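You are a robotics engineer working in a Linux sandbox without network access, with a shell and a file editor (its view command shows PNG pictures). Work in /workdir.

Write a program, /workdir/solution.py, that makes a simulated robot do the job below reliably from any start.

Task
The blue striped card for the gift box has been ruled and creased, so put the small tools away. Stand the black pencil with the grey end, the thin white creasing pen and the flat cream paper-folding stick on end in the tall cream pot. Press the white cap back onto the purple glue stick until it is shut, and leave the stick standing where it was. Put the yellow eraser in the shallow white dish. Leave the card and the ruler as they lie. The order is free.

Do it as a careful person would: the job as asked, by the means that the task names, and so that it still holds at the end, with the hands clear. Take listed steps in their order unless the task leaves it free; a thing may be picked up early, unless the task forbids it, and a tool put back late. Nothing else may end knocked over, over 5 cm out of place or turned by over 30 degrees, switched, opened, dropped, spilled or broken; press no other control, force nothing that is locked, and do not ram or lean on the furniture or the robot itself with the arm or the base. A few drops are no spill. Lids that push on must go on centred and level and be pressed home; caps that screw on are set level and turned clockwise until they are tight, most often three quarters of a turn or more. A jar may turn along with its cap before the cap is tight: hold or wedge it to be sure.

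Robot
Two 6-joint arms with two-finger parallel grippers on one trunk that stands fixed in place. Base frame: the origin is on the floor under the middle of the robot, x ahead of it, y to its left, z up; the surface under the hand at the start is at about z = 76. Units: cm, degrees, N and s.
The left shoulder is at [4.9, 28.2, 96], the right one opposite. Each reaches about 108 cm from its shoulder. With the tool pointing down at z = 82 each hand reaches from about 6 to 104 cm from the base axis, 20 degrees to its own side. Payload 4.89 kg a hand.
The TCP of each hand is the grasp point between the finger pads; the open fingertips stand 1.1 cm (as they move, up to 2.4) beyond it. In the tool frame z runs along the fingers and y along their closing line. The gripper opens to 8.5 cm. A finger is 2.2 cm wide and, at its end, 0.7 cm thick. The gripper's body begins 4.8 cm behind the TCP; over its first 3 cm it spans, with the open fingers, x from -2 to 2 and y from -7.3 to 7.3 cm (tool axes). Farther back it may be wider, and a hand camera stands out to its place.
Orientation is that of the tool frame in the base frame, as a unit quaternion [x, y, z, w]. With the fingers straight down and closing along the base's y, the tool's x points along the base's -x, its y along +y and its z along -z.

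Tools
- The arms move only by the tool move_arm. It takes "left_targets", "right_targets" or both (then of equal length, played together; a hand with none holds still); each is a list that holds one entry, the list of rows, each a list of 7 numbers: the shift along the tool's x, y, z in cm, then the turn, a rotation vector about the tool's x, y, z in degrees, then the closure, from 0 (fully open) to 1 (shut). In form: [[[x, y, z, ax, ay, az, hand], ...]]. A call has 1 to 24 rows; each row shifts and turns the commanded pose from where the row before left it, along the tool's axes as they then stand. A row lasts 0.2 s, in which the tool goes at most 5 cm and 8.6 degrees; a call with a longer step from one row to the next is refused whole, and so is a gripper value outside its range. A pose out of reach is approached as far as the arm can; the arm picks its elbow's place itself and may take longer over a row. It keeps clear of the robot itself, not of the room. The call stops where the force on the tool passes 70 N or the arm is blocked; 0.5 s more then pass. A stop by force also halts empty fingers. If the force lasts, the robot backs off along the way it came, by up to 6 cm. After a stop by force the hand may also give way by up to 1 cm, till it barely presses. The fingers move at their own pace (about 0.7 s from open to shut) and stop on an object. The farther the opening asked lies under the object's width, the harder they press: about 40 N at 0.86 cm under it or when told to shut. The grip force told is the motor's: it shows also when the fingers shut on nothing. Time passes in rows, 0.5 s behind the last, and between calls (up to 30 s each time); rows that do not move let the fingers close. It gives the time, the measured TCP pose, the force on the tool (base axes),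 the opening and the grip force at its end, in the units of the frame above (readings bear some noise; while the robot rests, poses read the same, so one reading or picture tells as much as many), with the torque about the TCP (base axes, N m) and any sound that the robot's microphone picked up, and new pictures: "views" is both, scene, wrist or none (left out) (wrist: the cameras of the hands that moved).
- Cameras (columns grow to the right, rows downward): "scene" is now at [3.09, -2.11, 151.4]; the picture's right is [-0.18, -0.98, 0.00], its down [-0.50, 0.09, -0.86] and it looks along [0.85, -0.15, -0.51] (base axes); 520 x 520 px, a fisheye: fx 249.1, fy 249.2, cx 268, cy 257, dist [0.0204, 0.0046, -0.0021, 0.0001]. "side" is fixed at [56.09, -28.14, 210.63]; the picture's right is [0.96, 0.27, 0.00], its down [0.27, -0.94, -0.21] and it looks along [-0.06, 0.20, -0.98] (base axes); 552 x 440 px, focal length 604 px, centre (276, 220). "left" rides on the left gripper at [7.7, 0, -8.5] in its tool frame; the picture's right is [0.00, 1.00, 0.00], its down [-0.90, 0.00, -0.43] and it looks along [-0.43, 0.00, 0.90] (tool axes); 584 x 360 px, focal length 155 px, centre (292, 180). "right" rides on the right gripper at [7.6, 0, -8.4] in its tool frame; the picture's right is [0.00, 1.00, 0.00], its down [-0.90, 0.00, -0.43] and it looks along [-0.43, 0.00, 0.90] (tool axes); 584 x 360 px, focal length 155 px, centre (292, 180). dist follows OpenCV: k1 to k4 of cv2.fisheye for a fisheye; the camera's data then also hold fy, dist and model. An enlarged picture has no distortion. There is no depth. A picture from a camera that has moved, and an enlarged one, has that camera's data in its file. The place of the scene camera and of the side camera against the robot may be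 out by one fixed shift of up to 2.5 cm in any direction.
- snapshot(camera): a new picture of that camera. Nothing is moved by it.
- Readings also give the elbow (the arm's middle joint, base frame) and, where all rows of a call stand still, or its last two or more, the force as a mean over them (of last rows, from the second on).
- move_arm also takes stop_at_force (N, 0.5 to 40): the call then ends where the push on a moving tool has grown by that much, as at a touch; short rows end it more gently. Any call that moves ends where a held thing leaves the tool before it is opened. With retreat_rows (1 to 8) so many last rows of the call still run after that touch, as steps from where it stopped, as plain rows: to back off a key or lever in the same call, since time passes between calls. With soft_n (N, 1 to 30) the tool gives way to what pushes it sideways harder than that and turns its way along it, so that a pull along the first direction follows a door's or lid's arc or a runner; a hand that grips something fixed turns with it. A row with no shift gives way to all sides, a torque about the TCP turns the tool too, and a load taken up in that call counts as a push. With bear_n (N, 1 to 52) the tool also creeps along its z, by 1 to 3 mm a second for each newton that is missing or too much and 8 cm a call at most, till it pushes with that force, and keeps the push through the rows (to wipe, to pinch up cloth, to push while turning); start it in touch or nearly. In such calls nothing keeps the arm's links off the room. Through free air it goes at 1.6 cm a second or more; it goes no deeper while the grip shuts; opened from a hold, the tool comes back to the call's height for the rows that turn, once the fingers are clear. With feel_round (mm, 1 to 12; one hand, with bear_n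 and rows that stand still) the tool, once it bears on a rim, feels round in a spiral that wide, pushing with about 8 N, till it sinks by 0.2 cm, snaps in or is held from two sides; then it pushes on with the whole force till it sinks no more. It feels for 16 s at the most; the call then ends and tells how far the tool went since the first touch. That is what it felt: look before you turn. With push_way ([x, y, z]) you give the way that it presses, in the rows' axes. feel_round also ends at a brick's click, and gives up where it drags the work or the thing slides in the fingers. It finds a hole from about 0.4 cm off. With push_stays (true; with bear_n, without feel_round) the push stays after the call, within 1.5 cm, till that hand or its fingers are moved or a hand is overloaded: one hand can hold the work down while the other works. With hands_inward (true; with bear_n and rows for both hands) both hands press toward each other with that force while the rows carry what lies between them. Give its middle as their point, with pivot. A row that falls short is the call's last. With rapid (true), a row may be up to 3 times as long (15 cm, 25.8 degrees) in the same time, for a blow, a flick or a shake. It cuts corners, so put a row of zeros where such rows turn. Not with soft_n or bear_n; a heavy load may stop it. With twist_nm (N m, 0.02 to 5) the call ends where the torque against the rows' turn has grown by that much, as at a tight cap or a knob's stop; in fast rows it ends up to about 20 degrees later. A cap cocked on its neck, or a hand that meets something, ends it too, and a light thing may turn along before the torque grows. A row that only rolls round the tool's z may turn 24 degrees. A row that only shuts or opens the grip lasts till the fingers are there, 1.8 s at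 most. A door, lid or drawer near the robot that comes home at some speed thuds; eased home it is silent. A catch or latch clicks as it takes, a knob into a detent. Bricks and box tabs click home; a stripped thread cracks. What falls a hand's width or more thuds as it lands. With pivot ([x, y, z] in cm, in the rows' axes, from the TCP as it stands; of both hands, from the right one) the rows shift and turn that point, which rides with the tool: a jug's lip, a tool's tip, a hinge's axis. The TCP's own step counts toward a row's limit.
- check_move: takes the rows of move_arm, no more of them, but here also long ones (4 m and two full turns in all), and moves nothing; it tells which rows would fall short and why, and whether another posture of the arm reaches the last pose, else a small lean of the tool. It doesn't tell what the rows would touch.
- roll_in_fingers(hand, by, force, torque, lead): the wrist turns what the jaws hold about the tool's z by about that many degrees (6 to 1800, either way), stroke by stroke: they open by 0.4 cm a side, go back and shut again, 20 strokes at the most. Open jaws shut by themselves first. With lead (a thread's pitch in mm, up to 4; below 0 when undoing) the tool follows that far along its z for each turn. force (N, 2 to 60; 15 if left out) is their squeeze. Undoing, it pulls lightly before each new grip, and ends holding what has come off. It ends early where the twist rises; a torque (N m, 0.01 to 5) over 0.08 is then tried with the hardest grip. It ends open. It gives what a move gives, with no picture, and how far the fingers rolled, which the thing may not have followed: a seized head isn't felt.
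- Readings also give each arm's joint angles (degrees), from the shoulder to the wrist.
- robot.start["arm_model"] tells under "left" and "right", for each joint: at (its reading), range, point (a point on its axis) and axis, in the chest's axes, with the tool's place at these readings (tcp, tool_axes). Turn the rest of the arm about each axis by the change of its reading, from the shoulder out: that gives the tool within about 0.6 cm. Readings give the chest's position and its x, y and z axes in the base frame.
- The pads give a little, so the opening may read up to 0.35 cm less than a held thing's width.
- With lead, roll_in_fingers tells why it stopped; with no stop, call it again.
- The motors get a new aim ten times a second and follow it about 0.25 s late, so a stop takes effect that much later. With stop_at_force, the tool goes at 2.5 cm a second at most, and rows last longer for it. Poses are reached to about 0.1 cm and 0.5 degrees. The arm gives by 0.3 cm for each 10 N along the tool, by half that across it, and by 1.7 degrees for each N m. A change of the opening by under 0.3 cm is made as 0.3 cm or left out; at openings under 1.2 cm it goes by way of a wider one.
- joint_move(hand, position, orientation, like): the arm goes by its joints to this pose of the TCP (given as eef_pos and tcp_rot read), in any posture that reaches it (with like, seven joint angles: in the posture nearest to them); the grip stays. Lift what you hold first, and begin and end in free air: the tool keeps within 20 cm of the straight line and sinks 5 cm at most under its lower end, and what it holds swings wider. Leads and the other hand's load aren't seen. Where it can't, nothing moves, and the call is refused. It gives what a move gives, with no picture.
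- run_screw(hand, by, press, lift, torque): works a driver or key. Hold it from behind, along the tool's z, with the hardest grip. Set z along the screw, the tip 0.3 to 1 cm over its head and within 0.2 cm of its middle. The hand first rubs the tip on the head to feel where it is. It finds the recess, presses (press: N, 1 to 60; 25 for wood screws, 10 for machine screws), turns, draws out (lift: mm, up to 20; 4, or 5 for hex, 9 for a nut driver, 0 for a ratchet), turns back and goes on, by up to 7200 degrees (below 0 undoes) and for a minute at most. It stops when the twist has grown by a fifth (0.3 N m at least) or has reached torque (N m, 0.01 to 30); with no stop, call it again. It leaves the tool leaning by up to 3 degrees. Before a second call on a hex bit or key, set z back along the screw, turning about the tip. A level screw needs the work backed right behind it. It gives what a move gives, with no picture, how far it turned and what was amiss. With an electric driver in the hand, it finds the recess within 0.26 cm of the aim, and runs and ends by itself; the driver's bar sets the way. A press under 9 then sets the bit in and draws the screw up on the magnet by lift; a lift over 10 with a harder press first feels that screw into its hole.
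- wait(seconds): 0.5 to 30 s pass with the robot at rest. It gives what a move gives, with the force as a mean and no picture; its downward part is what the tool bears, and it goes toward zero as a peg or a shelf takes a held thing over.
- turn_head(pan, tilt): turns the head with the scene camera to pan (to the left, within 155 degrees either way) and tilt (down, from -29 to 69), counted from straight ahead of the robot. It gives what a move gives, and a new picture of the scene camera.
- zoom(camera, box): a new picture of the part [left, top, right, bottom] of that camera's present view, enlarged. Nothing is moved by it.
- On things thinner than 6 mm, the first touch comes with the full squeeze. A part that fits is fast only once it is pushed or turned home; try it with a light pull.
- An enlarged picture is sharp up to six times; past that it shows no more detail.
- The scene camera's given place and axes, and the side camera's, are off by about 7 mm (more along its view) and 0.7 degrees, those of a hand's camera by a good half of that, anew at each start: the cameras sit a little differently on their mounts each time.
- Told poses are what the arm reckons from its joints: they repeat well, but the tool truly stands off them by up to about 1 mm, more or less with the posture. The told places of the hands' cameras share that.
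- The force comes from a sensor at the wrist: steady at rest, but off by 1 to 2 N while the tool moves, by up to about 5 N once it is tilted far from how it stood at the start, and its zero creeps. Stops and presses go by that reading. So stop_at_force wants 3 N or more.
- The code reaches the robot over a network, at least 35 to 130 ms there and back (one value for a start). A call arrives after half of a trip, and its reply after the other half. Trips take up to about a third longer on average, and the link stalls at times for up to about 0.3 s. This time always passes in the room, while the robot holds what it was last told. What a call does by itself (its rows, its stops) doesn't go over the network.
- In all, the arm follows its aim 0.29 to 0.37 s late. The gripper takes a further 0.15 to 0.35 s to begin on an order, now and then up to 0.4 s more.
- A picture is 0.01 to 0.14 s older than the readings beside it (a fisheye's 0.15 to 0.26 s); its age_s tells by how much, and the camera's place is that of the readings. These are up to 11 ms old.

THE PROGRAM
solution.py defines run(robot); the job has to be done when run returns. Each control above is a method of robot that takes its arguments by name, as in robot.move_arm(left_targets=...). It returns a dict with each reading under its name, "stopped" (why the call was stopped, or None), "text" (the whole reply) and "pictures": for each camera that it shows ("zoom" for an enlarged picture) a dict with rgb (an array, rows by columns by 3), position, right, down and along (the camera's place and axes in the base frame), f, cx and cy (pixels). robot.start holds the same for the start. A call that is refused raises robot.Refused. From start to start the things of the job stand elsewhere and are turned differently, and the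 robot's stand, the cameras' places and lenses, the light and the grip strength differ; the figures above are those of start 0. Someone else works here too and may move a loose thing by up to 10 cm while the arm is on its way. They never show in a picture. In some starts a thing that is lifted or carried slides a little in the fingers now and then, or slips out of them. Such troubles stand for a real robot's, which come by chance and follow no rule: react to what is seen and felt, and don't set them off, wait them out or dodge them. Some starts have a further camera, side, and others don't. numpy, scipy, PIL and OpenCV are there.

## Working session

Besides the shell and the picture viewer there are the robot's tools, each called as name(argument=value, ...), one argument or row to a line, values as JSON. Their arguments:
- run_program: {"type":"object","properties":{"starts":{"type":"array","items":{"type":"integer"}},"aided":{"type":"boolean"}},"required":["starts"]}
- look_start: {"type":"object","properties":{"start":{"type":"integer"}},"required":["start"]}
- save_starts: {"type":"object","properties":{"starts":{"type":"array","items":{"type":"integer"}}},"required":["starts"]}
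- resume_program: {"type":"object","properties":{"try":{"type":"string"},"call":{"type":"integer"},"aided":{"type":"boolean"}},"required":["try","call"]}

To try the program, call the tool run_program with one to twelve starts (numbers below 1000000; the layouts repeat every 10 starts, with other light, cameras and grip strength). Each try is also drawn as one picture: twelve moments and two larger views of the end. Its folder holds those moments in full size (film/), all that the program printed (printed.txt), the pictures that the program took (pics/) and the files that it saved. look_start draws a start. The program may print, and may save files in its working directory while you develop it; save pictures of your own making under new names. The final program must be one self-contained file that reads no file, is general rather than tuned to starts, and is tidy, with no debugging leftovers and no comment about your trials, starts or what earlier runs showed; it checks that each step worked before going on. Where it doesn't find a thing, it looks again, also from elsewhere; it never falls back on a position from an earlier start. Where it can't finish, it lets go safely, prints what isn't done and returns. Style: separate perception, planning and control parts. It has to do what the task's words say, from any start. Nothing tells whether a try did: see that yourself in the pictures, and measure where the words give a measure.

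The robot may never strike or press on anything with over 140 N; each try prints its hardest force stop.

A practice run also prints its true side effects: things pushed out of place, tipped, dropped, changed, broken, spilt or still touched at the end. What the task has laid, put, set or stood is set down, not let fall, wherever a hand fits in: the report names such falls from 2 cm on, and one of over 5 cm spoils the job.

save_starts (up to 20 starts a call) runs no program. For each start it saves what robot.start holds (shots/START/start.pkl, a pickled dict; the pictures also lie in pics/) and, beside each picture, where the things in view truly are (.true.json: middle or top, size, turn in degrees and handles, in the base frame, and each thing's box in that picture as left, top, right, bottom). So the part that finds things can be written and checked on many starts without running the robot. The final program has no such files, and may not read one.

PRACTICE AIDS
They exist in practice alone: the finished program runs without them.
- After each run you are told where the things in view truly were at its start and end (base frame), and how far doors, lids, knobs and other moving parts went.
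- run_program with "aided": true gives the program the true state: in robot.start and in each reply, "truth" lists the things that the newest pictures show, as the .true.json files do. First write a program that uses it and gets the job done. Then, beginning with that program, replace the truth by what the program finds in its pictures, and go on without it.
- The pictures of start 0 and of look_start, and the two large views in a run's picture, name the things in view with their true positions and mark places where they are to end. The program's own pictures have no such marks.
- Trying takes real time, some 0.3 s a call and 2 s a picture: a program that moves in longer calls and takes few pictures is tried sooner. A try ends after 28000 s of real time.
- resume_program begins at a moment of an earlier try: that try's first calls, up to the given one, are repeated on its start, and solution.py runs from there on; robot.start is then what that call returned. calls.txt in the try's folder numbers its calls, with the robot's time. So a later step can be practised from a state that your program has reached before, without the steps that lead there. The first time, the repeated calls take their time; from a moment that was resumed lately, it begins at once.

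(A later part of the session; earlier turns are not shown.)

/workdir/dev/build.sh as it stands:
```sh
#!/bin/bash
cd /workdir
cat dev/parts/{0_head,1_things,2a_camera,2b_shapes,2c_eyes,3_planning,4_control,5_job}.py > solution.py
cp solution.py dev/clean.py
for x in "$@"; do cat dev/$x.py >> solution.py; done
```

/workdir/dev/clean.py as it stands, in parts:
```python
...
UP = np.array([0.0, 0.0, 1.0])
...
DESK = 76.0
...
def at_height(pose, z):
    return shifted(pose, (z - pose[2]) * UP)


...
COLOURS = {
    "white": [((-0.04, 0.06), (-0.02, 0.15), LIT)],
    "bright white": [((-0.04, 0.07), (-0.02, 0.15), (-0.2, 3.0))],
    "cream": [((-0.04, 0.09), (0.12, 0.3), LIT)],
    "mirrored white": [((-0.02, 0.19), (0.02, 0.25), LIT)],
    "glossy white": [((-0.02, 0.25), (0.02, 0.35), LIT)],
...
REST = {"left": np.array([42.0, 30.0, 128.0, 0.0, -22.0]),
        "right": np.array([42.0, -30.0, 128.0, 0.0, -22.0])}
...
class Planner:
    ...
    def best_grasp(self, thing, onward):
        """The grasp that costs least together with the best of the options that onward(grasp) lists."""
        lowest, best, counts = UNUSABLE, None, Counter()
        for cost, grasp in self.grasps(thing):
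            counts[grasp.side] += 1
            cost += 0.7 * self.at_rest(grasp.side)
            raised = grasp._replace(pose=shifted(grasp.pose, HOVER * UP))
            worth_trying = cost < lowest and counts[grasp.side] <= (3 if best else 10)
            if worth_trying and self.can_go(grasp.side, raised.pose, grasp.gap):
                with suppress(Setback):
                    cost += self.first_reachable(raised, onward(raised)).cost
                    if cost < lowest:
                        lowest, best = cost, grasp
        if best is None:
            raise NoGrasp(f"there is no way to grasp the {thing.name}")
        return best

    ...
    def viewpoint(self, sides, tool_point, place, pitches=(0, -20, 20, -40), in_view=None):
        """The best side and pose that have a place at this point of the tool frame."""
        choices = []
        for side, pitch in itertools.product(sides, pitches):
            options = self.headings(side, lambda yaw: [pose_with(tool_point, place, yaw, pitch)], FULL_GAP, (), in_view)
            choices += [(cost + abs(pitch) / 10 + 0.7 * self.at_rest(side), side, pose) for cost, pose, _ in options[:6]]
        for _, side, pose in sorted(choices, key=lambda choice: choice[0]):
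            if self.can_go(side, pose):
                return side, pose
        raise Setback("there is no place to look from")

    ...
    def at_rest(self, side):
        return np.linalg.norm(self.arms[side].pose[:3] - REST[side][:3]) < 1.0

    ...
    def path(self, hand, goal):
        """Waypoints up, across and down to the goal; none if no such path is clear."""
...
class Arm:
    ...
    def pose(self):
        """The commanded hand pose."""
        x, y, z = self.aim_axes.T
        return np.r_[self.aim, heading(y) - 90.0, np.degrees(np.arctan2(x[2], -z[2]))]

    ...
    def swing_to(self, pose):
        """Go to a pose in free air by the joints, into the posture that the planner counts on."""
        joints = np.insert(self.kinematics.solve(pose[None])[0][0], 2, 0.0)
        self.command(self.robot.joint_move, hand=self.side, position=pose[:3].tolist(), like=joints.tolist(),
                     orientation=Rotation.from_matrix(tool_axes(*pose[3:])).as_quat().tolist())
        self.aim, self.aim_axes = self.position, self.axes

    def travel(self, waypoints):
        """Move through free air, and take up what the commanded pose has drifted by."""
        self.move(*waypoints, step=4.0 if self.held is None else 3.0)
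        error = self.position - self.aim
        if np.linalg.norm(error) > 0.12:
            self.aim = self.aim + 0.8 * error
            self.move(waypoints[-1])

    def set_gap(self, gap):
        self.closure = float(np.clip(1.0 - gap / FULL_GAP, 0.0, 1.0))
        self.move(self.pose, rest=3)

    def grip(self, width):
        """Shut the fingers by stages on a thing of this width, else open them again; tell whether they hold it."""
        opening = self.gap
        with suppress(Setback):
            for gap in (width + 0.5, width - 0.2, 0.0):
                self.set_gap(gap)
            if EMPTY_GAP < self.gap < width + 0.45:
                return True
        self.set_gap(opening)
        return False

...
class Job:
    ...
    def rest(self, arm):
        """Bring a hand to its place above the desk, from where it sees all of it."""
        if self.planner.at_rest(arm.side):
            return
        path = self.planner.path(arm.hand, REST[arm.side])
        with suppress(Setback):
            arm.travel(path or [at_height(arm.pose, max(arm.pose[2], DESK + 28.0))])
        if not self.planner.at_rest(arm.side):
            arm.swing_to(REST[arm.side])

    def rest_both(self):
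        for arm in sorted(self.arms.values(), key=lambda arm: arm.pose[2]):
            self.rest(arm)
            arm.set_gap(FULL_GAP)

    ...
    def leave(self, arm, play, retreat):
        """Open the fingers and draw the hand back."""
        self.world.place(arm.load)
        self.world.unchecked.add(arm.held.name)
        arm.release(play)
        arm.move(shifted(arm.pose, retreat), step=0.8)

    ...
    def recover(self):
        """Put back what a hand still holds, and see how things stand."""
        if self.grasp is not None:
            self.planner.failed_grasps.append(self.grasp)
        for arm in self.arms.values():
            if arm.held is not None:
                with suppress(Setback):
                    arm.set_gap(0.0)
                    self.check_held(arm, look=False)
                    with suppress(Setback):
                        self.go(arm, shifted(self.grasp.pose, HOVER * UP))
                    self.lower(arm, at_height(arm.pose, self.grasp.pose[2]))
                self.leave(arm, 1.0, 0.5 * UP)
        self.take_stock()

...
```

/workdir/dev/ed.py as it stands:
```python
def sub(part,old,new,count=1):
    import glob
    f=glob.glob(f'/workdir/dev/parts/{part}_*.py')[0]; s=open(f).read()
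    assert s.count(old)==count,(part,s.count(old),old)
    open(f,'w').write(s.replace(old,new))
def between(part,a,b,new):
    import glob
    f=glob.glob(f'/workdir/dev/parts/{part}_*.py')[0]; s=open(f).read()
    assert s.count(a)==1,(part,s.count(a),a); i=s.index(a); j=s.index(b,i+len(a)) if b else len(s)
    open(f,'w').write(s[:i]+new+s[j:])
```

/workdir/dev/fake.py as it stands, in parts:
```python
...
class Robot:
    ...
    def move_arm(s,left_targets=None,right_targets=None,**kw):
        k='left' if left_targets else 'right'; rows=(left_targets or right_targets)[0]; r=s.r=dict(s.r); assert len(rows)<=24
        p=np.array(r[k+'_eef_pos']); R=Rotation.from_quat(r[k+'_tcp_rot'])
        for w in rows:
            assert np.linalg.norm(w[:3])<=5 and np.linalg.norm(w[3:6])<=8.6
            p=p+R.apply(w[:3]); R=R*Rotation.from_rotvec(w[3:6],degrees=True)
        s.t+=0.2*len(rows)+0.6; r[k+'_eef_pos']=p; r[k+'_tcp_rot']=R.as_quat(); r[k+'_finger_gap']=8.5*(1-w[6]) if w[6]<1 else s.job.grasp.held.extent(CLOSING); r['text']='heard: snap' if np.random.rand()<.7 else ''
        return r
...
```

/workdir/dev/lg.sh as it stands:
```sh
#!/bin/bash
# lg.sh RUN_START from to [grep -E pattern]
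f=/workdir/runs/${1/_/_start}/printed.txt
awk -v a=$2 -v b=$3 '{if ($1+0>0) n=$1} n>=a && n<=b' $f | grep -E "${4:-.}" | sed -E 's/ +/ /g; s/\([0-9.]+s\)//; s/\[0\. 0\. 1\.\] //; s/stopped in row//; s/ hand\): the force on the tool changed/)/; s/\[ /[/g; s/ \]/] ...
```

run_program(
  starts=[147,206,209,300,301,302,303,304,305,307,308,316],
  aided=true,
)

```text
start 147: the program ran to its end; ended at 570 s after 317 calls; force stops 0; side effects: none; picture: runs/022_start147/film.png
truly, at the start (base frame, cm): graphite pencil middle [81.7, 7.0, 76.4], turned -158.0 degrees; brush pot middle [40.9, -2.7, 80.5], turned -136.0 degrees; creasing pen middle [54.9, -6.6, 76.5], turned -69.0 degrees; paper burnisher middle [57.1, -22.7, 76.3], turned -160.0 degrees; glue stick middle [41.2, 34.7, 79.7], turned 105.0 degrees; eraser middle [77.1, -21.3, 76.5], turned 97.0 degrees; bead dish middle [42.4, -26.1, 77.9], turned 172.0 degrees; bonbon charm middle [65.4, 34.0, 76.3], turned -117.0 degrees; striped card middle [72.5, 15.4, 76.0], its own corners [[57.5, 26.4, 76.0], [57.3, 5.0, 76.0], [87.0, 4.6, 76.0], [87.2, 26.1, 76.0]], 100% lying open; gift tag middle [62.0, -31.0, 76.0], its own corners [[57.2, -28.4, 76.0], [57.8, -34.4, 76.0], [66.7, -33.6, 76.0], [66.2, -27.6, 76.0]], 100% lying open; red paper middle [66.0, 55.0, 76.0], its own corners [[58.0, 61.9, 76.0], [59.1, 47.0, 76.0], [74.0, 48.0, 76.0], [73.0, 63.0, 76.0]], 100% lying open; gift tag middle [61.5, -40.5, 76.0], its own corners [[57.4, -37.0, 76.0], [56.7, -42.9, 76.0], [65.6, -44.0, 76.0], [66.3, -38.1, 76.0]], 100% lying open; glue stick cap middle [43.0, 5.0, 77.2], turned -90.0 degrees; navy pencil middle [87.8, 40.6, 76.3], turned -151.0 degrees; coloured pencil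 middle [88.9, 40.3, 76.3], turned -151.0 degrees; coloured pencil middle [89.6, 39.8, 76.3], turned -151.0 degrees
truly, at the end (base frame, cm): graphite pencil middle [42.6, -1.4, 83.8], turned -22.0 degrees; brush pot middle [40.9, -2.7, 80.5], turned -136.0 degrees; creasing pen middle [41.9, -4.1, 83.1], turned -7.0 degrees; paper burnisher middle [42.0, -2.7, 82.9], turned 168.0 degrees; glue stick middle [41.4, 34.7, 79.7], turned 105.0 degrees; eraser middle [42.4, -26.1, 77.2], turned 90.0 degrees; bead dish middle [42.4, -26.1, 77.9], turned 172.0 degrees
truly, parts that move: ink pad lid turns from 0 (shut) to 150 (open) degrees: -0 at the start, -0 to -0 on the way, -0 at the end; spare drawer slides from 0 (shut) to 90 (open) mm: 0 at the start, 0 to 0 on the way, 0 at the end

start 206: the program ran to its end; ended at 479 s after 280 calls; force stops 0; side effects: none; picture: runs/022_start206/film.png
truly, at the start (base frame, cm): graphite pencil middle [69.9, 15.9, 76.4], turned 106.0 degrees; brush pot middle [53.9, 12.3, 80.5], turned 102.0 degrees; creasing pen middle [69.6, -15.8, 76.5], turned 40.0 degrees; paper burnisher middle [73.7, -2.6, 76.3], turned -36.0 degrees; glue stick middle [37.2, 14.9, 79.7], turned 36.0 degrees; eraser middle [84.1, -32.0, 76.5], turned -101.0 degrees; bead dish middle [56.0, -8.4, 77.9], turned 3.0 degrees; glue stick cap middle [43.0, 5.0, 77.2], turned -90.0 degrees; bonbon charm middle [65.4, 34.0, 76.3], turned -117.0 degrees; striped card middle [72.5, 15.4, 76.0], its own corners [[57.5, 26.4, 76.0], [57.3, 5.0, 76.0], [87.0, 4.6, 76.0], [87.2, 26.1, 76.0]], 100% lying open; gift tag middle [62.0, -31.0, 76.0], its own corners [[57.2, -28.4, 76.0], [57.8, -34.4, 76.0], [66.7, -33.6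, 76.0], [66.2, -27.6, 76.0]], 100% lying open
truly, at the end (base frame, cm): graphite pencil middle [53.5, 10.9, 83.2], turned 36.0 degrees; brush pot middle [53.9, 12.3, 80.5], turned 103.0 degrees; creasing pen middle [52.8, 11.8, 82.5], turned -28.0 degrees; paper burnisher middle [54.4, 13.4, 82.9], turned -139.0 degrees; glue stick middle [37.2, 15.0, 79.7], turned 38.0 degrees; eraser middle [55.7, -8.4, 77.2], turned -105.0 degrees; bead dish middle [56.0, -8.4, 77.9], turned 3.0 degrees

start 209: the program ran to its end; ended at 400 s after 211 calls; force stops 0; side effects: none; picture: runs/022_start209/film.png
truly, at the start (base frame, cm): graphite pencil middle [64.8, 0.5, 76.4], turned 4.0 degrees; brush pot middle [43.3, -33.4, 80.5], turned -141.0 degrees; creasing pen middle [64.7, -11.6, 76.5], turned -63.0 degrees; paper burnisher middle [71.9, -23.0, 76.3], turned -82.0 degrees; glue stick middle [56.0, 6.9, 79.7], turned 167.0 degrees; eraser middle [69.5, -34.0, 76.5], turned -112.0 degrees; bead dish middle [38.0, -16.2, 77.9], turned -98.0 degrees; gift tag middle [62.0, -36.0, 76.0], its own corners [[57.2, -33.4, 76.0], [57.8, -39.4, 76.0], [66.7, -38.6, 76.0], [66.2, -32.6, 76.0]], 100% lying open; gift tag middle [61.5, -45.5, 76.0], its own corners [[57.4, -42.0, 76.0], [56.7, -47.9, 76.0], [65.6, -49.0, 76.0], [66.3, -43.1, 76.0]], 100% lying open; ink pad lid middle [62.4, -58.0, 77.7], turned to -0.0 degrees (shut 0.0, open 150.0); ink pad middle [62.5, -58.0, 76.7], turned -90.0 degrees; glue stick cap middle [43.0, 0.0, 77.2], turned -90.0 degrees; bonbon charm middle [65.4, 29.0, 76.3], turned -117.0 degrees; star stamp middle [74.0, -48.0, 79.0], turned -98.0 degrees; striped card middle [72.5, 10.4, 76.0], its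 own corners [[57.5, 21.4, 76.0], [57.3, 0.0, 76.0], [87.0, -0.4, 76.0], [87.2, 21.1, 76.0]], 100% lying open; wooden star middle [77.4, -38.0, 76.2], turned -90.0 degrees
truly, at the end (base frame, cm): graphite pencil middle [41.3, -32.8, 83.9], turned 132.0 degrees; brush pot middle [43.3, -33.4, 80.5], turned -141.0 degrees; creasing pen middle [44.3, -35.0, 83.0], turned 62.0 degrees; paper burnisher middle [43.0, -34.5, 82.9], turned -115.0 degrees; glue stick middle [56.0, 6.8, 79.7], turned 169.0 degrees; eraser middle [38.1, -16.2, 77.2], turned -120.0 degrees; bead dish middle [38.0, -16.2, 77.9], turned -98.0 degrees
truly, parts that move: ink pad lid turns from 0 (shut) to 150 (open) degrees: -0 at the start, -0 to -0 on the way, -0 at the end

start 300: the program ran to its end; ended at 481 s after 258 calls; force stops 0; side effects: none; picture: runs/022_start300/film.png
truly, at the start (base frame, cm): graphite pencil middle [72.1, 27.5, 76.4], turned -134.0 degrees; brush pot middle [47.7, 2.2, 80.5], turned -115.0 degrees; creasing pen middle [81.0, -9.4, 76.5], turned -104.0 degrees; paper burnisher middle [70.7, -11.5, 76.3], turned 72.0 degrees; glue stick middle [40.9, -3.5, 79.7], turned 127.0 degrees; eraser middle [66.6, 2.6, 76.5], turned -148.0 degrees; bead dish middle [51.9, -30.7, 77.9], turned 5.0 degrees; gift tag middle [66.5, -35.5, 76.0], its own corners [[62.4, -32.0, 76.0], [61.7, -37.9, 76.0], [70.6, -39.0, 76.0], [71.3, -33.1, 76.0]], 100% lying open; gift tag middle [67.0, -26.0, 76.0], its own corners [[62.3, -23.4, 76.0], [62.8, -29.4, 76.0], [71.7, -28.6, 76.0], [71.2, -22.6, 76.0]], 100% lying open; star stamp middle [79.0, -38.0, 79.0], turned -98.0 degrees; glue stick cap middle [48.0, 10.0, 77.2], turned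 -90.0 degrees; ink pad lid middle [67.4, -48.0, 77.7], turned to -0.0 degrees (shut 0.0, open 150.0); ink pad middle [67.5, -48.0, 76.7], turned -90.0 degrees; wooden star middle [82.4, -28.0, 76.2], turned -90.0 degrees; gold paint pan middle [82.0, -48.0, 76.5], turned -90.0 degrees; striped card middle [77.5, 20.4, 76.0], its own corners [[62.5, 31.4, 76.0], [62.3, 10.0, 76.0], [92.0, 9.6, 76.0], [92.2, 31.1, 76.0]], 100% lying open
truly, at the end (base frame, cm): graphite pencil middle [49.5, 0.9, 83.9], turned -159.0 degrees; brush pot middle [47.7, 2.2, 80.5], turned -115.0 degrees; creasing pen middle [48.2, 3.5, 82.6], turned -171.0 degrees; paper burnisher middle [48.9, 2.2, 82.9], turned 11.0 degrees; glue stick middle [41.0, -3.6, 79.7], turned 125.0 degrees; eraser middle [51.5, -30.8, 77.2], turned -135.0 degrees; bead dish middle [51.9, -30.7, 77.9], turned 5.0 degrees
truly, parts that move: ink pad lid turns from 0 (shut) to 150 (open) degrees: -0 at the start, -0 to -0 on the way, -0 at the end

start 301: the program ran to its end; ended at 372 s after 206 calls; force stops 0; side effects: none; picture: runs/022_start301/film.png
truly, at the start (base frame, cm): graphite pencil middle [89.7, 9.3, 76.4], turned -60.0 degrees; brush pot middle [50.3, -13.2, 80.5], turned -79.0 degrees; creasing pen middle [75.2, -10.0, 76.5], turned 127.0 degrees; paper burnisher middle [77.6, -24.3, 76.3], turned 95.0 degrees; glue stick middle [43.4, -2.5, 79.7], turned -59.0 degrees; eraser middle [71.6, -28.5, 76.5], turned -144.0 degrees; bead dish middle [55.9, -41.8, 77.9], turned -54.0 degrees; glue stick cap middle [48.0, 0.0, 77.2], turned -90.0 degrees; gift tag middle [67.0, -36.0, 76.0], its own corners [[62.3, -33.4, 76.0], [62.8, -39.4, 76.0],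 [71.7, -38.6, 76.0], [71.2, -32.6, 76.0]], 100% lying open; gift tag middle [66.5, -45.5, 76.0], its own corners [[62.4, -42.0, 76.0], [61.7, -47.9, 76.0], [70.6, -49.0, 76.0], [71.3, -43.1, 76.0]], 100% lying open; ink pad lid middle [67.4, -58.0, 77.7], turned to -0.0 degrees (shut 0.0, open 150.0); ink pad middle [67.5, -58.0, 76.7], turned -90.0 degrees; star stamp middle [79.0, -48.0, 79.0], turned -98.0 degrees
truly, at the end (base frame, cm): graphite pencil middle [52.5, -12.8, 83.9], turned 132.0 degrees; brush pot middle [50.3, -13.2, 80.5], turned -79.0 degrees; creasing pen middle [50.5, -15.2, 83.0], turned 159.0 degrees; paper burnisher middle [51.2, -13.7, 82.8], turned 151.0 degrees; glue stick middle [43.4, -2.6, 79.7], turned -60.0 degrees; eraser middle [56.0, -41.9, 77.2], turned -150.0 degrees; bead dish middle [55.9, -41.8, 77.9], turned -54.0 degrees
truly, parts that move: ink pad lid turns from 0 (shut) to 150 (open) degrees: -0 at the start, -0 to -0 on the way, -0 at the end

start 302: the program ran to its end; ended at 502 s after 268 calls; force stops 0; side effects: none; picture: runs/022_start302/film.png
truly, at the start (base frame, cm): graphite pencil middle [69.1, 11.5, 76.4], turned -179.0 degrees; brush pot middle [44.4, 3.3, 80.5], turned 15.0 degrees; creasing pen middle [66.5, -18.2, 76.5], turned 0.0 degrees; paper burnisher middle [75.0, -25.8, 76.3], turned -153.0 degrees; glue stick middle [66.1, 16.1, 79.7], turned -162.0 degrees; eraser middle [78.3, -5.8, 76.5], turned -88.0 degrees; bead dish middle [62.3, -38.1, 77.9], turned 15.0 degrees; gift tag middle [72.0, -36.0, 76.0], its own corners [[67.2, -33.4, 76.0], [67.8, -39.4, 76.0], [76.7, -38.6, 76.0], [76.2, -32.6, 76.0]], 100% lying open; gift tag middle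 [71.5, -45.5, 76.0], its own corners [[67.4, -42.0, 76.0], [66.7, -47.9, 76.0], [75.6, -49.0, 76.0], [76.3, -43.1, 76.0]], 100% lying open; wooden star middle [87.4, -38.0, 76.2], turned -90.0 degrees; star stamp middle [84.0, -48.0, 79.0], turned -98.0 degrees; bonbon charm middle [75.4, 29.0, 76.3], turned -117.0 degrees; ink pad lid middle [72.4, -58.0, 77.7], turned to -0.0 degrees (shut 0.0, open 150.0); ink pad middle [72.5, -58.0, 76.7], turned -90.0 degrees; glue stick cap middle [53.0, 0.0, 77.2], turned -90.0 degrees; wrapped sweet middle [98.5, -29.5, 76.6], turned -105.0 degrees
truly, at the end (base frame, cm): graphite pencil middle [46.2, 4.8, 83.9], turned 178.0 degrees; brush pot middle [44.7, 3.0, 80.5], turned 21.0 degrees; creasing pen middle [45.5, 1.7, 82.6], turned -179.0 degrees; paper burnisher middle [45.8, 3.4, 82.9], turned -180.0 degrees; glue stick middle [66.1, 16.0, 79.7], turned -161.0 degrees; eraser middle [62.3, -38.2, 77.2], turned -90.0 degrees; bead dish middle [62.3, -38.1, 77.9], turned 15.0 degrees
truly, parts that move: ink pad lid turns from 0 (shut) to 150 (open) degrees: -0 at the start, -0 to -0 on the way, -0 at the end

start 303: the program ran to its end; ended at 532 s after 312 calls; force stops 0; side effects: none; picture: runs/022_start303/film.png
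truly, at the start (base frame, cm): graphite pencil middle [76.5, 29.2, 76.4], turned 158.0 degrees; brush pot middle [50.1, -4.9, 80.5], turned -156.0 degrees; creasing pen middle [64.8, -13.9, 76.5], turned -45.0 degrees; paper burnisher middle [70.3, 6.3, 76.3], turned 10.0 degrees; glue stick middle [55.5, 21.1, 79.7], turned -47.0 degrees; eraser middle [88.9, -8.7, 76.5], turned 43.0 degrees; bead dish middle [53.1, -36.3, 77.9], turned 126.0 degrees; gift tag middle [67.0, -26.0, 76.0], its own corners [[62.3, -23.4, 76.0], [62.8, -29.4, 76.0], [71.7, -28.6, 76.0], [71.2, -22.6, 76.0]], 100% lying open; gift tag middle [66.5, -35.5, 76.0], its own corners [[62.4, -32.0, 76.0], [61.7, -37.9, 76.0], [70.6, -39.0, 76.0], [71.3, -33.1, 76.0]], 100% lying open; star stamp middle [79.0, -38.0, 79.0], turned -98.0 degrees; wooden star middle [82.4, -28.0, 76.2], turned -90.0 degrees; ink pad lid middle [67.4, -48.0, 77.7], turned to -0.0 degrees (shut 0.0, open 150.0); ink pad middle [67.5, -48.0, 76.7], turned -90.0 degrees; bonbon charm middle [70.4, 39.0, 76.3], turned -117.0 degrees; gold paint pan middle [82.0, -48.0, 76.5], turned -90.0 degrees; wrapped sweet middle [93.5, -19.5, 76.6], turned -105.0 degrees
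truly, at the end (base frame, cm): graphite pencil middle [49.1, -5.1, 83.1], turned 45.0 degrees; brush pot middle [50.4, -4.7, 80.5], turned -160.0 degrees; creasing pen middle [49.5, -3.6, 83.2], turned 146.0 degrees; paper burnisher middle [51.8, -5.3, 83.1], turned 5.0 degrees; glue stick middle [55.5, 20.9, 79.7], turned -47.0 degrees; eraser middle [53.0, -36.1, 77.2], turned 45.0 degrees; bead dish middle [53.1, -36.3, 77.9], turned 126.0 degrees
truly, parts that move: ink pad lid turns from 0 (shut) to 150 (open) degrees: -0 at the start, -0 to -0 on the way, -0 at the end

start 304: the program ran to its end; ended at 476 s after 260 calls; force stops 0; side effects: none; picture: runs/022_start304/film.png
truly, at the start (base frame, cm): graphite pencil middle [79.6, 11.2, 76.4], turned 147.0 degrees; brush pot middle [54.9, 9.3, 80.5], turned 45.0 degrees; creasing pen middle [72.7, -13.8, 76.5], turned 173.0 degrees; paper burnisher middle [73.0, -21.0, 76.3], turned 25.0 degrees; glue stick middle [65.9, 1.1, 79.7], turned 112.0 degrees; eraser middle [86.0, -16.3, 76.5], turned -42.0 degrees; bead dish middle [42.6, -26.5, 77.9], turned 47.0 degrees; gift tag middle [66.5, -40.5, 76.0], its own corners [[62.4, -37.0, 76.0], [61.7, -42.9, 76.0], [70.6, -44.0, 76.0], [71.3, -38.1, 76.0]], 100% lying open; star stamp middle [79.0, -43.0, 79.0], turned -98.0 degrees; gift tag middle [67.0, -31.0, 76.0], its own corners [[62.2, -28.4, 76.0], [62.8, -34.4, 76.0], [71.7, -33.6, 76.0], [71.2, -27.6, 76.0]], 100% lying open; glue stick cap middle [48.0, 5.0, 77.2], turned -90.0 degrees; ink pad lid middle [67.4, -53.0, 77.7], turned to -0.0 degrees (shut 0.0, open 150.0); ink pad middle [67.5, -53.0, 76.7], turned -90.0 degrees; wooden star middle [82.4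, -33.0, 76.2], turned -90.0 degrees; gold paint pan middle [82.0, -53.0, 76.5], turned -90.0 degrees; striped card middle [77.5, 15.4, 76.0], its own corners [[62.5, 26.4, 76.0], [62.3, 5.0, 76.0], [92.0, 4.6, 76.0], [92.2, 26.1, 76.0]], 100% lying open
truly, at the end (base frame, cm): graphite pencil middle [55.5, 9.0, 83.7], turned 19.0 degrees; brush pot middle [54.9, 9.3, 80.5], turned 45.0 degrees; creasing pen middle [56.8, 8.7, 82.9], turned -140.0 degrees; paper burnisher middle [55.9, 10.2, 83.1], turned 33.0 degrees; glue stick middle [65.9, 1.1, 79.7], turned 112.0 degrees; eraser middle [42.5, -26.8, 77.2], turned -30.0 degrees; bead dish middle [42.6, -26.5, 77.9], turned 47.0 degrees
truly, parts that move: ink pad lid turns from 0 (shut) to 150 (open) degrees: -0 at the start, -0 to -0 on the way, -0 at the end

start 305: the program ran to its end; ended at 450 s after 258 calls; force stops 0; side effects: none; picture: runs/022_start305/film.png
truly, at the start (base frame, cm): graphite pencil middle [74.1, 15.9, 76.4], turned 157.0 degrees; brush pot middle [66.2, -24.9, 80.5], turned 78.0 degrees; creasing pen middle [75.2, -36.2, 76.5], turned -80.0 degrees; paper burnisher middle [75.7, -11.2, 76.3], turned -159.0 degrees; glue stick middle [61.1, -2.5, 79.7], turned -138.0 degrees; eraser middle [65.9, -9.5, 76.5], turned 75.0 degrees; bead dish middle [41.7, -13.1, 77.9], turned -38.0 degrees; gift tag middle [66.5, -45.5, 76.0], its own corners [[62.4, -42.0, 76.0], [61.7, -47.9, 76.0], [70.6, -49.0, 76.0], [71.3, -43.1, 76.0]], 100% lying open; gift tag middle [67.0, -36.0, 76.0], its own corners [[62.3, -33.4, 76.0], [62.8, -39.4, 76.0], [71.7, -38.6, 76.0], [71.2, -32.6, 76.0]], 100% lying open; ink pad lid middle [67.4, -58.0, 77.7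], turned to -0.0 degrees (shut 0.0, open 150.0); glue stick cap middle [48.0, 0.0, 77.2], turned -90.0 degrees; star stamp middle [79.0, -48.0, 79.0], turned -98.0 degrees; ink pad middle [67.5, -58.0, 76.7], turned -90.0 degrees; bonbon charm middle [70.4, 29.0, 76.3], turned -117.0 degrees
truly, at the end (base frame, cm): graphite pencil middle [67.2, -23.4, 83.5], turned 13.0 degrees; brush pot middle [66.2, -24.9, 80.5], turned 78.0 degrees; creasing pen middle [66.9, -26.2, 82.9], turned -18.0 degrees; paper burnisher middle [67.6, -24.7, 83.0], turned 158.0 degrees; glue stick middle [61.2, -2.4, 79.7], turned -136.0 degrees; eraser middle [41.8, -13.0, 77.2], turned 75.0 degrees; bead dish middle [41.7, -13.1, 77.9], turned -37.0 degrees
truly, parts that move: ink pad lid turns from 0 (shut) to 150 (open) degrees: -0 at the start, -0 to -0 on the way, -0 at the end

start 307: the program ran to its end; ended at 382 s after 204 calls; force stops 0; side effects: none; picture: runs/022_start307/film.png
truly, at the start (base frame, cm): graphite pencil middle [81.7, 7.0, 76.4], turned -158.0 degrees; brush pot middle [40.9, -2.7, 80.5], turned -136.0 degrees; creasing pen middle [54.9, -6.6, 76.5], turned -69.0 degrees; paper burnisher middle [57.1, -22.7, 76.3], turned -160.0 degrees; glue stick middle [41.2, 34.7, 79.7], turned 105.0 degrees; eraser middle [77.1, -21.3, 76.5], turned 97.0 degrees; bead dish middle [42.4, -26.1, 77.9], turned 172.0 degrees; gift tag middle [62.0, -31.0, 76.0], its own corners [[57.2, -28.4, 76.0], [57.8, -34.4, 76.0], [66.7, -33.6, 76.0], [66.2, -27.6, 76.0]], 100% lying open; bonbon charm middle [65.4, 34.0, 76.3], turned -117.0 degrees; gift tag middle [61.5, -40.5, 76.0], its own corners [[57.4, -37.0, 76.0], [56.7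, -42.9, 76.0], [65.6, -44.0, 76.0], [66.3, -38.1, 76.0]], 100% lying open; wooden star middle [77.4, -33.0, 76.2], turned -90.0 degrees; star stamp middle [74.0, -43.0, 79.0], turned -98.0 degrees; striped card middle [72.5, 15.4, 76.0], its own corners [[57.5, 26.4, 76.0], [57.3, 5.0, 76.0], [87.0, 4.6, 76.0], [87.2, 26.1, 76.0]], 100% lying open; ink pad lid middle [62.4, -53.0, 77.7], turned to -0.0 degrees (shut 0.0, open 150.0); glue stick cap middle [43.0, 5.0, 77.2], turned -90.0 degrees; ink pad middle [62.5, -53.0, 76.7], turned -90.0 degrees
truly, at the end (base frame, cm): graphite pencil middle [40.2, -4.7, 83.8], turned -55.0 degrees; brush pot middle [40.9, -2.7, 80.5], turned -136.0 degrees; creasing pen middle [42.4, -2.7, 82.7], turned 117.0 degrees; paper burnisher middle [41.3, -3.7, 82.8], turned 119.0 degrees; glue stick middle [41.2, 34.7, 79.7], turned 107.0 degrees; eraser middle [42.6, -26.1, 77.2], turned 105.0 degrees; bead dish middle [42.4, -26.1, 77.9], turned 172.0 degrees
truly, parts that move: ink pad lid turns from 0 (shut) to 150 (open) degrees: -0 at the start, -0 to -0 on the way, -0 at the end; spare drawer slides from 0 (shut) to 90 (open) mm: 0 at the start, 0 to 0 on the way, 0 at the end

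start 308: the program ran to its end; ended at 375 s after 202 calls; force stops 0; side effects: none; picture: runs/022_start308/film.png
truly, at the start (base frame, cm): graphite pencil middle [66.0, 22.8, 76.4], turned 170.0 degrees; brush pot middle [47.9, -6.8, 80.5], turned 55.0 degrees; creasing pen middle [64.3, -5.4, 76.5], turned -101.0 degrees; paper burnisher middle [74.2, -17.7, 76.3], turned 85.0 degrees; glue stick middle [42.7, 29.3, 79.7], turned 169.0 degrees; eraser middle [71.0, 6.3, 76.5], turned -15.0 degrees; bead dish middle [42.0, -32.8, 77.9], turned 151.0 degrees; bonbon charm middle [70.4, 39.0, 76.3], turned -117.0 degrees; gift tag middle [67.0, -26.0, 76.0], its own corners [[62.3, -23.4, 76.0], [62.8, -29.4, 76.0], [71.7, -28.6, 76.0], [71.2, -22.6, 76.0]], 100% lying open; gift tag middle [66.5, -35.5, 76.0], its own corners [[62.4, -32.0, 76.0], [61.7, -37.9, 76.0], [70.6, -39.0, 76.0], [71.3, -33.1, 76.0]], 100% lying open; striped card middle [77.5, 20.4, 76.0], its own corners [[62.5, 31.4, 76.0], [62.3, 10.0, 76.0], [92.0, 9.6, 76.0], [92.2, 31.1, 76.0]], 100% lying open; red paper middle [71.0, 60.0, 76.0], its own corners [[63.0, 66.9, 76.0], [64.1, 52.0, 76.0], [79.0, 53.0, 76.0], [78.0, 68.0, 76.0]], 100% lying open; glue stick cap middle [48.0, 10.0, 77.2], turned -90.0 degrees; navy pencil middle [92.8, 45.6, 76.3], turned -151.0 degrees; coloured pencil middle [93.9, 45.3, 76.3], turned -151.0 degrees; wooden star middle [82.4, -28.0, 76.2], turned -90.0 degrees
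truly, at the end (base frame, cm): graphite pencil middle [48.7, -8.9, 83.9], turned 168.0 degrees; brush pot middle [47.9, -6.8, 80.5], turned 55.0 degrees; creasing pen middle [49.2, -5.9, 82.7], turned 149.0 degrees; paper burnisher middle [48.9, -7.4, 82.9], turned -27.0 degrees; glue stick middle [42.6, 29.3, 79.7], turned 169.0 degrees; eraser middle [42.2, -32.9, 77.2], turned -15.0 degrees; bead dish middle [42.0, -32.8, 77.9], turned 151.0 degrees; glue stick cap middle [42.6, 29.3, 83.1], turned -140.0 degrees
truly, parts that move: ink pad lid turns from 0 (shut) to 150 (open) degrees: -0 at the start, -0 to -0 on the way, -0 at the end

start 316: the program ran to its end; ended at 373 s after 215 calls; force stops 0; side effects: none; picture: runs/022_start316/film.png
truly, at the start (base frame, cm): graphite pencil middle [69.9, 15.9, 76.4], turned 106.0 degrees; brush pot middle [53.9, 12.3, 80.5], turned 102.0 degrees; creasing pen middle [69.6, -15.8, 76.5], turned 40.0 degrees; paper burnisher middle [73.7, -2.6, 76.3], turned -36.0 degrees; glue stick middle [37.2, 14.9, 79.7], turned 36.0 degrees; eraser middle [84.1, -32.0, 76.5], turned -101.0 degrees; bead dish middle [56.0, -8.4, 77.9], turned 3.0 degrees; glue stick cap middle [43.0, 5.0, 77.2], turned -90.0 degrees; striped card middle [72.5, 15.5, 76.0], its own corners [[57.5, 26.4, 76.0], [57.3, 5.0, 76.0], [87.0, 4.6, 76.0], [87.2, 26.1, 76.0]], 100% lying open; bonbon charm middle [65.4, 34.0, 76.3], turned -117.0 degrees; gift tag middle [62.0, -31.0, 76.0], its own corners [[57.3, -28.4, 76.0], [57.8, -34.4, 76.0], [66.7, -33.6, 76.0], [66.2, -27.6, 76.0]], 100% lying open
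truly, at the end (base frame, cm): graphite pencil middle [54.2, 14.1, 83.4], turned -152.0 degrees; brush pot middle [53.9, 12.3, 80.5], turned 102.0 degrees; creasing pen middle [55.7, 11.5, 83.0], turned -150.0 degrees; paper burnisher middle [54.8, 12.9, 82.8], turned -152.0 degrees; glue stick middle [37.3, 15.0, 79.7], turned 37.0 degrees; eraser middle [56.3, -8.6, 77.2], turned -104.0 degrees; bead dish middle [56.0, -8.4, 77.9], turned 3.0 degrees
```

```bash
cd /workdir/dev; python rep.py 022
```

```text
022_start147 | @55 hook 1.05 | @57 snap | on 0.74 z83.07 | @71 Setback with the eraser: the fingers did not close on the eraser. | @98 Setback with the eraser: the fingers did not close on the eraser. | @125 Setback with the eraser: the fingers did not close on the eraser. | T=570.4 cpu 256
022_start206 | @61 hook 1.01 | @63 snap | on 0.77 z83.1 | @192 thud | @192 Setback with the pencil: the left arm stopped: stopped in row 19 (left hand): the held thing left the tool; the commanded pose is now the measured one | T=478.9 cpu 188
022_start209 | @42 track pot 1.66 | @56 hook 1.03 | @58 snap | on 0.75 z82.97 | @149 [fit_in_hand pen 0.44 e0.4] | @153 [find_near pot 0.5 e1.7] | @183 [fit_in_hand pencil 0.44 e0.1] | T=399.9 cpu 142
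022_start300 | @54 hook 0.00 | @71 hook 0.98 | @73 snap | on 0.80 z83.01 | @89 Setback with the eraser: the fingers did not close on the eraser. | @233 [fit_in_hand pencil 0.56 e0.5] | T=480.9 cpu 186
022_start301 | @56 hook 1.00 | @58 snap | on 0.84 z83.09 | T=372.3 cpu 126
022_start302 | @55 hook 1.02 | @57 snap | on 0.81 z82.98 | @68 track eraser 2.94 | @70 track eraser 5.07 | @79 Setback with the eraser: the fingers did not close on the eraser. | @106 Setback with the eraser: the fingers did not close on the eraser. | T=502.0 cpu 193
022_start303 | @44 thud | @44 Setback with the cap: the left arm stopped: stopped in row 12 (left hand): the held thing left the tool; the commanded pose is now the measured one. | @63 bring_out cap | @90 bring_out cap | @150 hook 1.04 | @152 snap | on 0.76 z83.06 | @249 [fit_in_hand pen 0.23 e0.4] | @286 [fit_in_hand pencil 0.23 e0.2] | T=531.7 cpu 185
022_start304 | @58 hook 1.12 | @60 snap | on 0.84 z83.03 | @178 thud | @178 Setback with the pencil: the right arm stopped: stopped in row 15 (right hand): the held thing left the tool; the commanded pose is now the measured o | @207 [find_near pencil 0.75 e2.0] | @208 measure right pencil 17.21 | T=476.3 cpu 192
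022_start305 | @59 hook 1.03 | @61 snap | on 0.82 z83.06 | @187 Setback with the pencil: the left arm stopped: stopped in row 10 (left hand): the held thing left the tool; the commanded pose is now the measured one | T=450.4 cpu 171
022_start307 | @53 hook 1.00 | @55 snap | on 0.84 z83.06 | @65 track eraser 5.61 | T=381.8 cpu 136
022_start308 | @57 hook 1.03 | @59 snap | on 0.79 z83.01 | T=375.1 cpu 133
022_start316 | @60 hook 1.03 | @62 snap | on 0.79 z83.14 | T=372.5 cpu 132
```

```bash
cd /workdir/dev && ./lg.sh 022_147 62 72 "eraser|stop"; ./lg.sh 022_147 87 99 "eraser|stop"; sed -n 66,73p ../runs/022_start147/calls.txt; ./lg.sh 022_304 200 216 "pencil|stop"; cd ..; cat > solution.py <<'EOF'
import numpy as np
def run(robot):
    def p(tag,r): print(tag,*[(r[s+'_eef_pos'],r[s+'_wrist_force'],r[s+'_finger_gap'],r[s+'_grip_force']) for s in [side]],r.get('stopped'),r['clock'])
    r=robot.start; side=min(('left','right'),key=lambda s:r[s+'_eef_pos'][2]); p('start',r)
    for gap in (2.45,1.75,0.0,0.0):
        r=robot.move_arm(**{side+'_targets':[[[0,0,0,0,0,0,1-gap/8.5]]*3]}); p(gap,r)
EOF
```

```text
 64 105.8 find_near -> 0.75 <eraser [77.15 -21.38 76.55] [-0.14 0.99 0.] err [0.05 -0.08 0.05]> 
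 64 105.8 track eraser -> 0.74 
 64 105.8 go right [77.15 -21.38 82.69 278.3 0.] eraser
 66 108.2 find_near -> 0.81 <eraser [77.09 -21.31 76.55] [-0.13 0.99 0.] err [-0.01 -0.01 0.05]> 
 66 108.2 track eraser -> 0.11 
 67 108.2 find_near -> 0.81 <eraser [77.1 -21.33 76.55] [-0.13 0.99 0.] err [-0. -0.03 0.05]> 
 67 108.2 measure right eraser -> 0.02 
 71 117.2 stop:  3 (right hand): the held thing left the tool; [77.07 -21.28 78.76] [-0.6 0.3 0.]
Setback with the eraser: the fingers did not close on the eraser.
 88 128.1 best 0.78 <eraser [76.41 -21.47 76.55] [-0.15 0.99 0.] err [-0.69 -0.17 0.05]> next [0.49]
 88 128.1 best 0.33 <eraser [75.81 -41.67 76.97] [0.99 -0.12 0.] err [-1.29 -20.37 0.47] BIGERR> next [0.32]
 88 128.1 search eraser [30.5 -60.5] [104. 60.] -> True 
 88 128.1 put_in_dish eraser
 88 128.1 pick eraser
 88 128.1 go right [77.1 -21.33 82.69 97.69 0.] eraser
 91 160.3 find_near -> 0.77 <eraser [76.98 -21.1 76.55] [-0.12 0.99 0.] err [-0.12 0.2 0.05]> 
 91 160.3 track eraser -> 0.26 
 93 162.8 find_near -> 0.79 <eraser [77.1 -21.17 76.55] [-0.13 0.99 0.] err [-0. 0.13 0.05]> 
 93 162.8 track eraser -> 0.15 
 94 162.8 find_near -> 0.79 <eraser [77.09 -21.23 76.55] [-0.13 0.99 0.] err [-0.01 0.07 0.05]> 
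 94 162.8 measure right eraser -> 0.06 
 98 171.9 stop:  3 (right hand): the held thing left the tool; [77.09 -21.25 78.85] [-0.8 0.6 0.6]
Setback with the eraser: the fingers did not close on the eraser.
66 108.2 s zoom
67 109.0 s zoom
68 112.2 s move_arm
69 113.5 s move_arm
70 115.1 s move_arm
71 117.2 s move_arm
72 119.1 s move_arm
73 123.9 s move_arm
 203 363.9 find_near -> 0.80 <pencil [63.33 6.95 76.36] [-1. -0.09 0.] err [-1.37 -0.25 -0.04]> 
 203 363.9 track pencil -> 1.12 
 203 363.9 go right [69.25 7.5 82.77 5.31 20.] pencil
 207 370.8 find_near -> 0.75 <pencil [62.77 6.91 76.36] [-1. -0.09 0.] err [-1.93 -0.29 -0.04] BIGERR> 
 207 370.8 track pencil -> 0.56 
 208 370.8 find_near -> 0.83 <pencil [64.68 7.11 76.36] [1. 0.09 0.] err [-0.02 -0.09 -0.04]> 
 208 370.8 measure right pencil -> 17.21 
 208 370.8 go left [69.9 7.6 82.77 5.42 20.] pencil
 214 389.5 find_near -> 0.85 <pencil [64.69 7.08 76.36] [1. 0.09 0.] err [-0.01 -0.12 -0.04]> 
 214 389.5 track pencil -> 0.08 
```

```bash
cd /workdir && sed -i 's/(2.45,1.75,0.0,0.0)/(1.15,0.0,0.0)/' solution.py
```

```text
(no output)
```

resume_program(
  try="019_start206",
  call=194,
)

```text
start 206: the program ran to its end; ended at 328 s after 3 calls; force stops 0; side effects: graphite pencil is still touched; picture: runs/023_start206/film.png
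truly, at the start (base frame, cm): graphite pencil middle [69.9, 15.9, 76.4], turned 106.0 degrees; brush pot middle [53.9, 12.3, 80.5], turned 102.0 degrees; creasing pen middle [69.6, -15.8, 76.5], turned 40.0 degrees; paper burnisher middle [73.7, -2.6, 76.3], turned -36.0 degrees; glue stick middle [37.2, 14.9, 79.7], turned 36.0 degrees; eraser middle [84.1, -32.0, 76.5], turned -101.0 degrees; bead dish middle [56.0, -8.4, 77.9], turned 3.0 degrees; glue stick cap middle [43.0, 5.0, 77.2], turned -90.0 degrees; bonbon charm middle [65.4, 34.0, 76.3], turned -117.0 degrees; striped card middle [72.5, 15.4, 76.0], its own corners [[57.5, 26.4, 76.0], [57.3, 5.0, 76.0], [87.0, 4.6, 76.0], [87.2, 26.1, 76.0]], 100% lying open; gift tag middle [62.0, -31.0, 76.0], its own corners [[57.2, -28.4, 76.0], [57.8, -34.4, 76.0], [66.7, -33.6, 76.0], [66.2, -27.6, 76.0]], 100% lying open
truly, at the end (base frame, cm): graphite pencil middle [69.9, 15.8, 76.4], turned 105.0 degrees; brush pot middle [53.9, 12.3, 80.5], turned 102.0 degrees; creasing pen middle [55.3, 11.4, 82.6], turned -148.0 degrees; paper burnisher middle [54.7, 13.0, 82.9], turned -148.0 degrees; glue stick middle [36.8, 14.8, 79.7], turned 40.0 degrees; eraser middle [55.7, -8.3, 77.2], turned -105.0 degrees; bead dish middle [56.0, -8.4, 77.9], turned 3.0 degrees; striped card middle [72.6, 15.5, 76.0], its own corners [[57.5, 26.4, 76.0], [57.3, 4.9, 76.0], [87.0, 4.7, 76.0], [87.2, 26.1, 76.0]], 100% lying open; starfish charm middle [84.0, -1.4, 76.4], turned -90.0 degrees; bonbon charm middle [84.3, -6.0, 76.3], turned -144.0 degrees; ribbon middle [92.6, 14.5, 76.1], its own corners [[90.5, 30.8, 76.4], [91.6, -1.7, 76.2], [93.4, -1.8, 76.2], [92.2, 30.7, 76.1]], 100% lying open; navy pencil middle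 [87.8, 40.6, 76.3], turned -151.0 degrees; glue stick cap middle [36.8, 14.8, 83.1], turned -95.0 degrees; coloured pencil middle [89.6, 39.8, 76.3], turned -151.0 degrees; magenta pencil middle [91.0, 38.9, 76.3], turned -151.0 degrees; coloured pencil middle [90.4, 39.4, 76.3], turned -151.0 degrees
start ([71.51, 10.18, 78.93], [-0.6, 1.4, 0.3], 2.56, 0.0) None 323.1
1.15 ([71.51, 10.18, 78.93], [-0.9, 1.5, 0.1], 1.15, 0.0) None 324.8
0.0 ([71.52, 10.14, 79.03], [-0.6, 1.1, 3.1], 0.71, 39.3) None 326.5
0.0 ([71.52, 10.14, 79.03], [-0.9, 1.3, 3.3], 0.71, 39.2) None 327.8
```

```bash
cd /workdir/dev && python - <<'EOF'
from ed import *
sub('4','''            for gap in (width + 0.5, width - 0.2, 0.0):
                self.set_gap(gap)
''','''            self.set_gap(width + 0.4)
            self.set_gap(0.0)
''')
sub('4','Shut the fingers by stages on a thing of this width','Ease the fingers shut on a thing of this width')
between('5','''        path = self.planner.path(arm.hand, REST[arm.side])''','''    def rest_both''','''        path = self.planner.path(arm.hand, REST[arm.side])
        with suppress(Setback):
            if path:
                arm.travel(path)
                return
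        with suppress(Setback):
            arm.travel([at_height(arm.pose, max(arm.pose[2], DESK + 28.0))])
        arm.swing_to(REST[arm.side])

''')
sub('5','''                self.leave(arm, 1.0, 0.5 * UP)
''','''                with suppress(Setback):
                    self.leave(arm, 1.0, 0.5 * UP)
''')
sub('3','''            choices += [(cost + abs(pitch) / 10 + 0.7 * self.at_rest(side), side, pose) for cost, pose, _ in options[:6]]
''','''            extra = abs(pitch) / 10 + 0.7 * self.at_rest(side)
            choices += [(option.cost + extra, side, option.pose) for option in options[:6]]
''')
EOF
./build.sh; cd ..; awk 'length>120' solution.py; python -m pyflakes solution.py 2>&1 | head; python -m pycodestyle --max-line-length=120 solution.py 2>&1 | head; python - <<'EOF'
import ast,re,collections
s=open('/workdir/solution.py').read(); t=ast.parse(s)
names=[n.name for n in ast.walk(t) if isinstance(n,(ast.FunctionDef,ast.ClassDef))]+[x.id for n in t.body if isinstance(n,ast.Assign) for x in n.targets if isinstance(x,ast.Name)]+[a.asname or a.name for n in t.body if isinstance(n,(ast.Import,ast.ImportFrom)) for a in n.names]
print([n for n in set(names) if len(re.findall(r'\b'+n+r'\b',s))<2])
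for m in re.finditer(r'\n+# -{20,}\n# [A-Z]',s): print(repr(m.group()[:5]),end=' ')
for f in ast.walk(t):
    if isinstance(f,ast.FunctionDef):
        st={n.id for n in ast.walk(f) if isinstance(n,ast.Name) and isinstance(n.ctx,ast.Store)}|{a.arg for a in f.args.args}; ld={n.id for n in ast.walk(f) if isinstance(n,ast.Name) and isinstance(n.ctx,ast.Load)}
        if st-ld-{'_'}: print(f.name,st-ld)
for c in re.findall(r'^    "([a-z -]+)": \[\(\(',s,re.M)+re.findall(r'^COLOURS\["([a-z -]+)"\]',s,re.M):
    if s.count(f'"{c}"')<2: print('unused colour',c)
EOF
```

```text
python3.13: No module named pyflakes
python3.13: No module named pycodestyle
[]
'\n\n# -' '\n\n\n# ' '\n\n\n# ' '\n\n\n# ' '\n\n\n# ' '\n\n\n# ' '\n\n\n\n#' 
```

```bash
cd /workdir/dev && python - <<'EOF'
import glob
for f in sorted(glob.glob('parts/*.py'))[:-1]:
    s=open(f).read().rstrip('\n')+'\n\n\n'; open(f,'w').write(s)
EOF
./build.sh; python -c "import clean"; tail -12 ../solution.py; grep -nE "open\(|pickle|truth|imwrite|SPY" ../solution.py; md5sum ../solution.py
```

```text
def run(robot):
    job = Job(robot)
    try:
        job.run()
    except Setback as setback:
        print(f"Giving up: {setback}.")
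    with suppress(Setback):
        job.rest_both()
    for name in job.undone():
        print(f"Not done: the {name} is not {'home on' if name == 'cap' else 'in'} the {HOMES[name]}.")
e5ebe31f5a2e1c18cc384549a85ece72  ../solution.py
```

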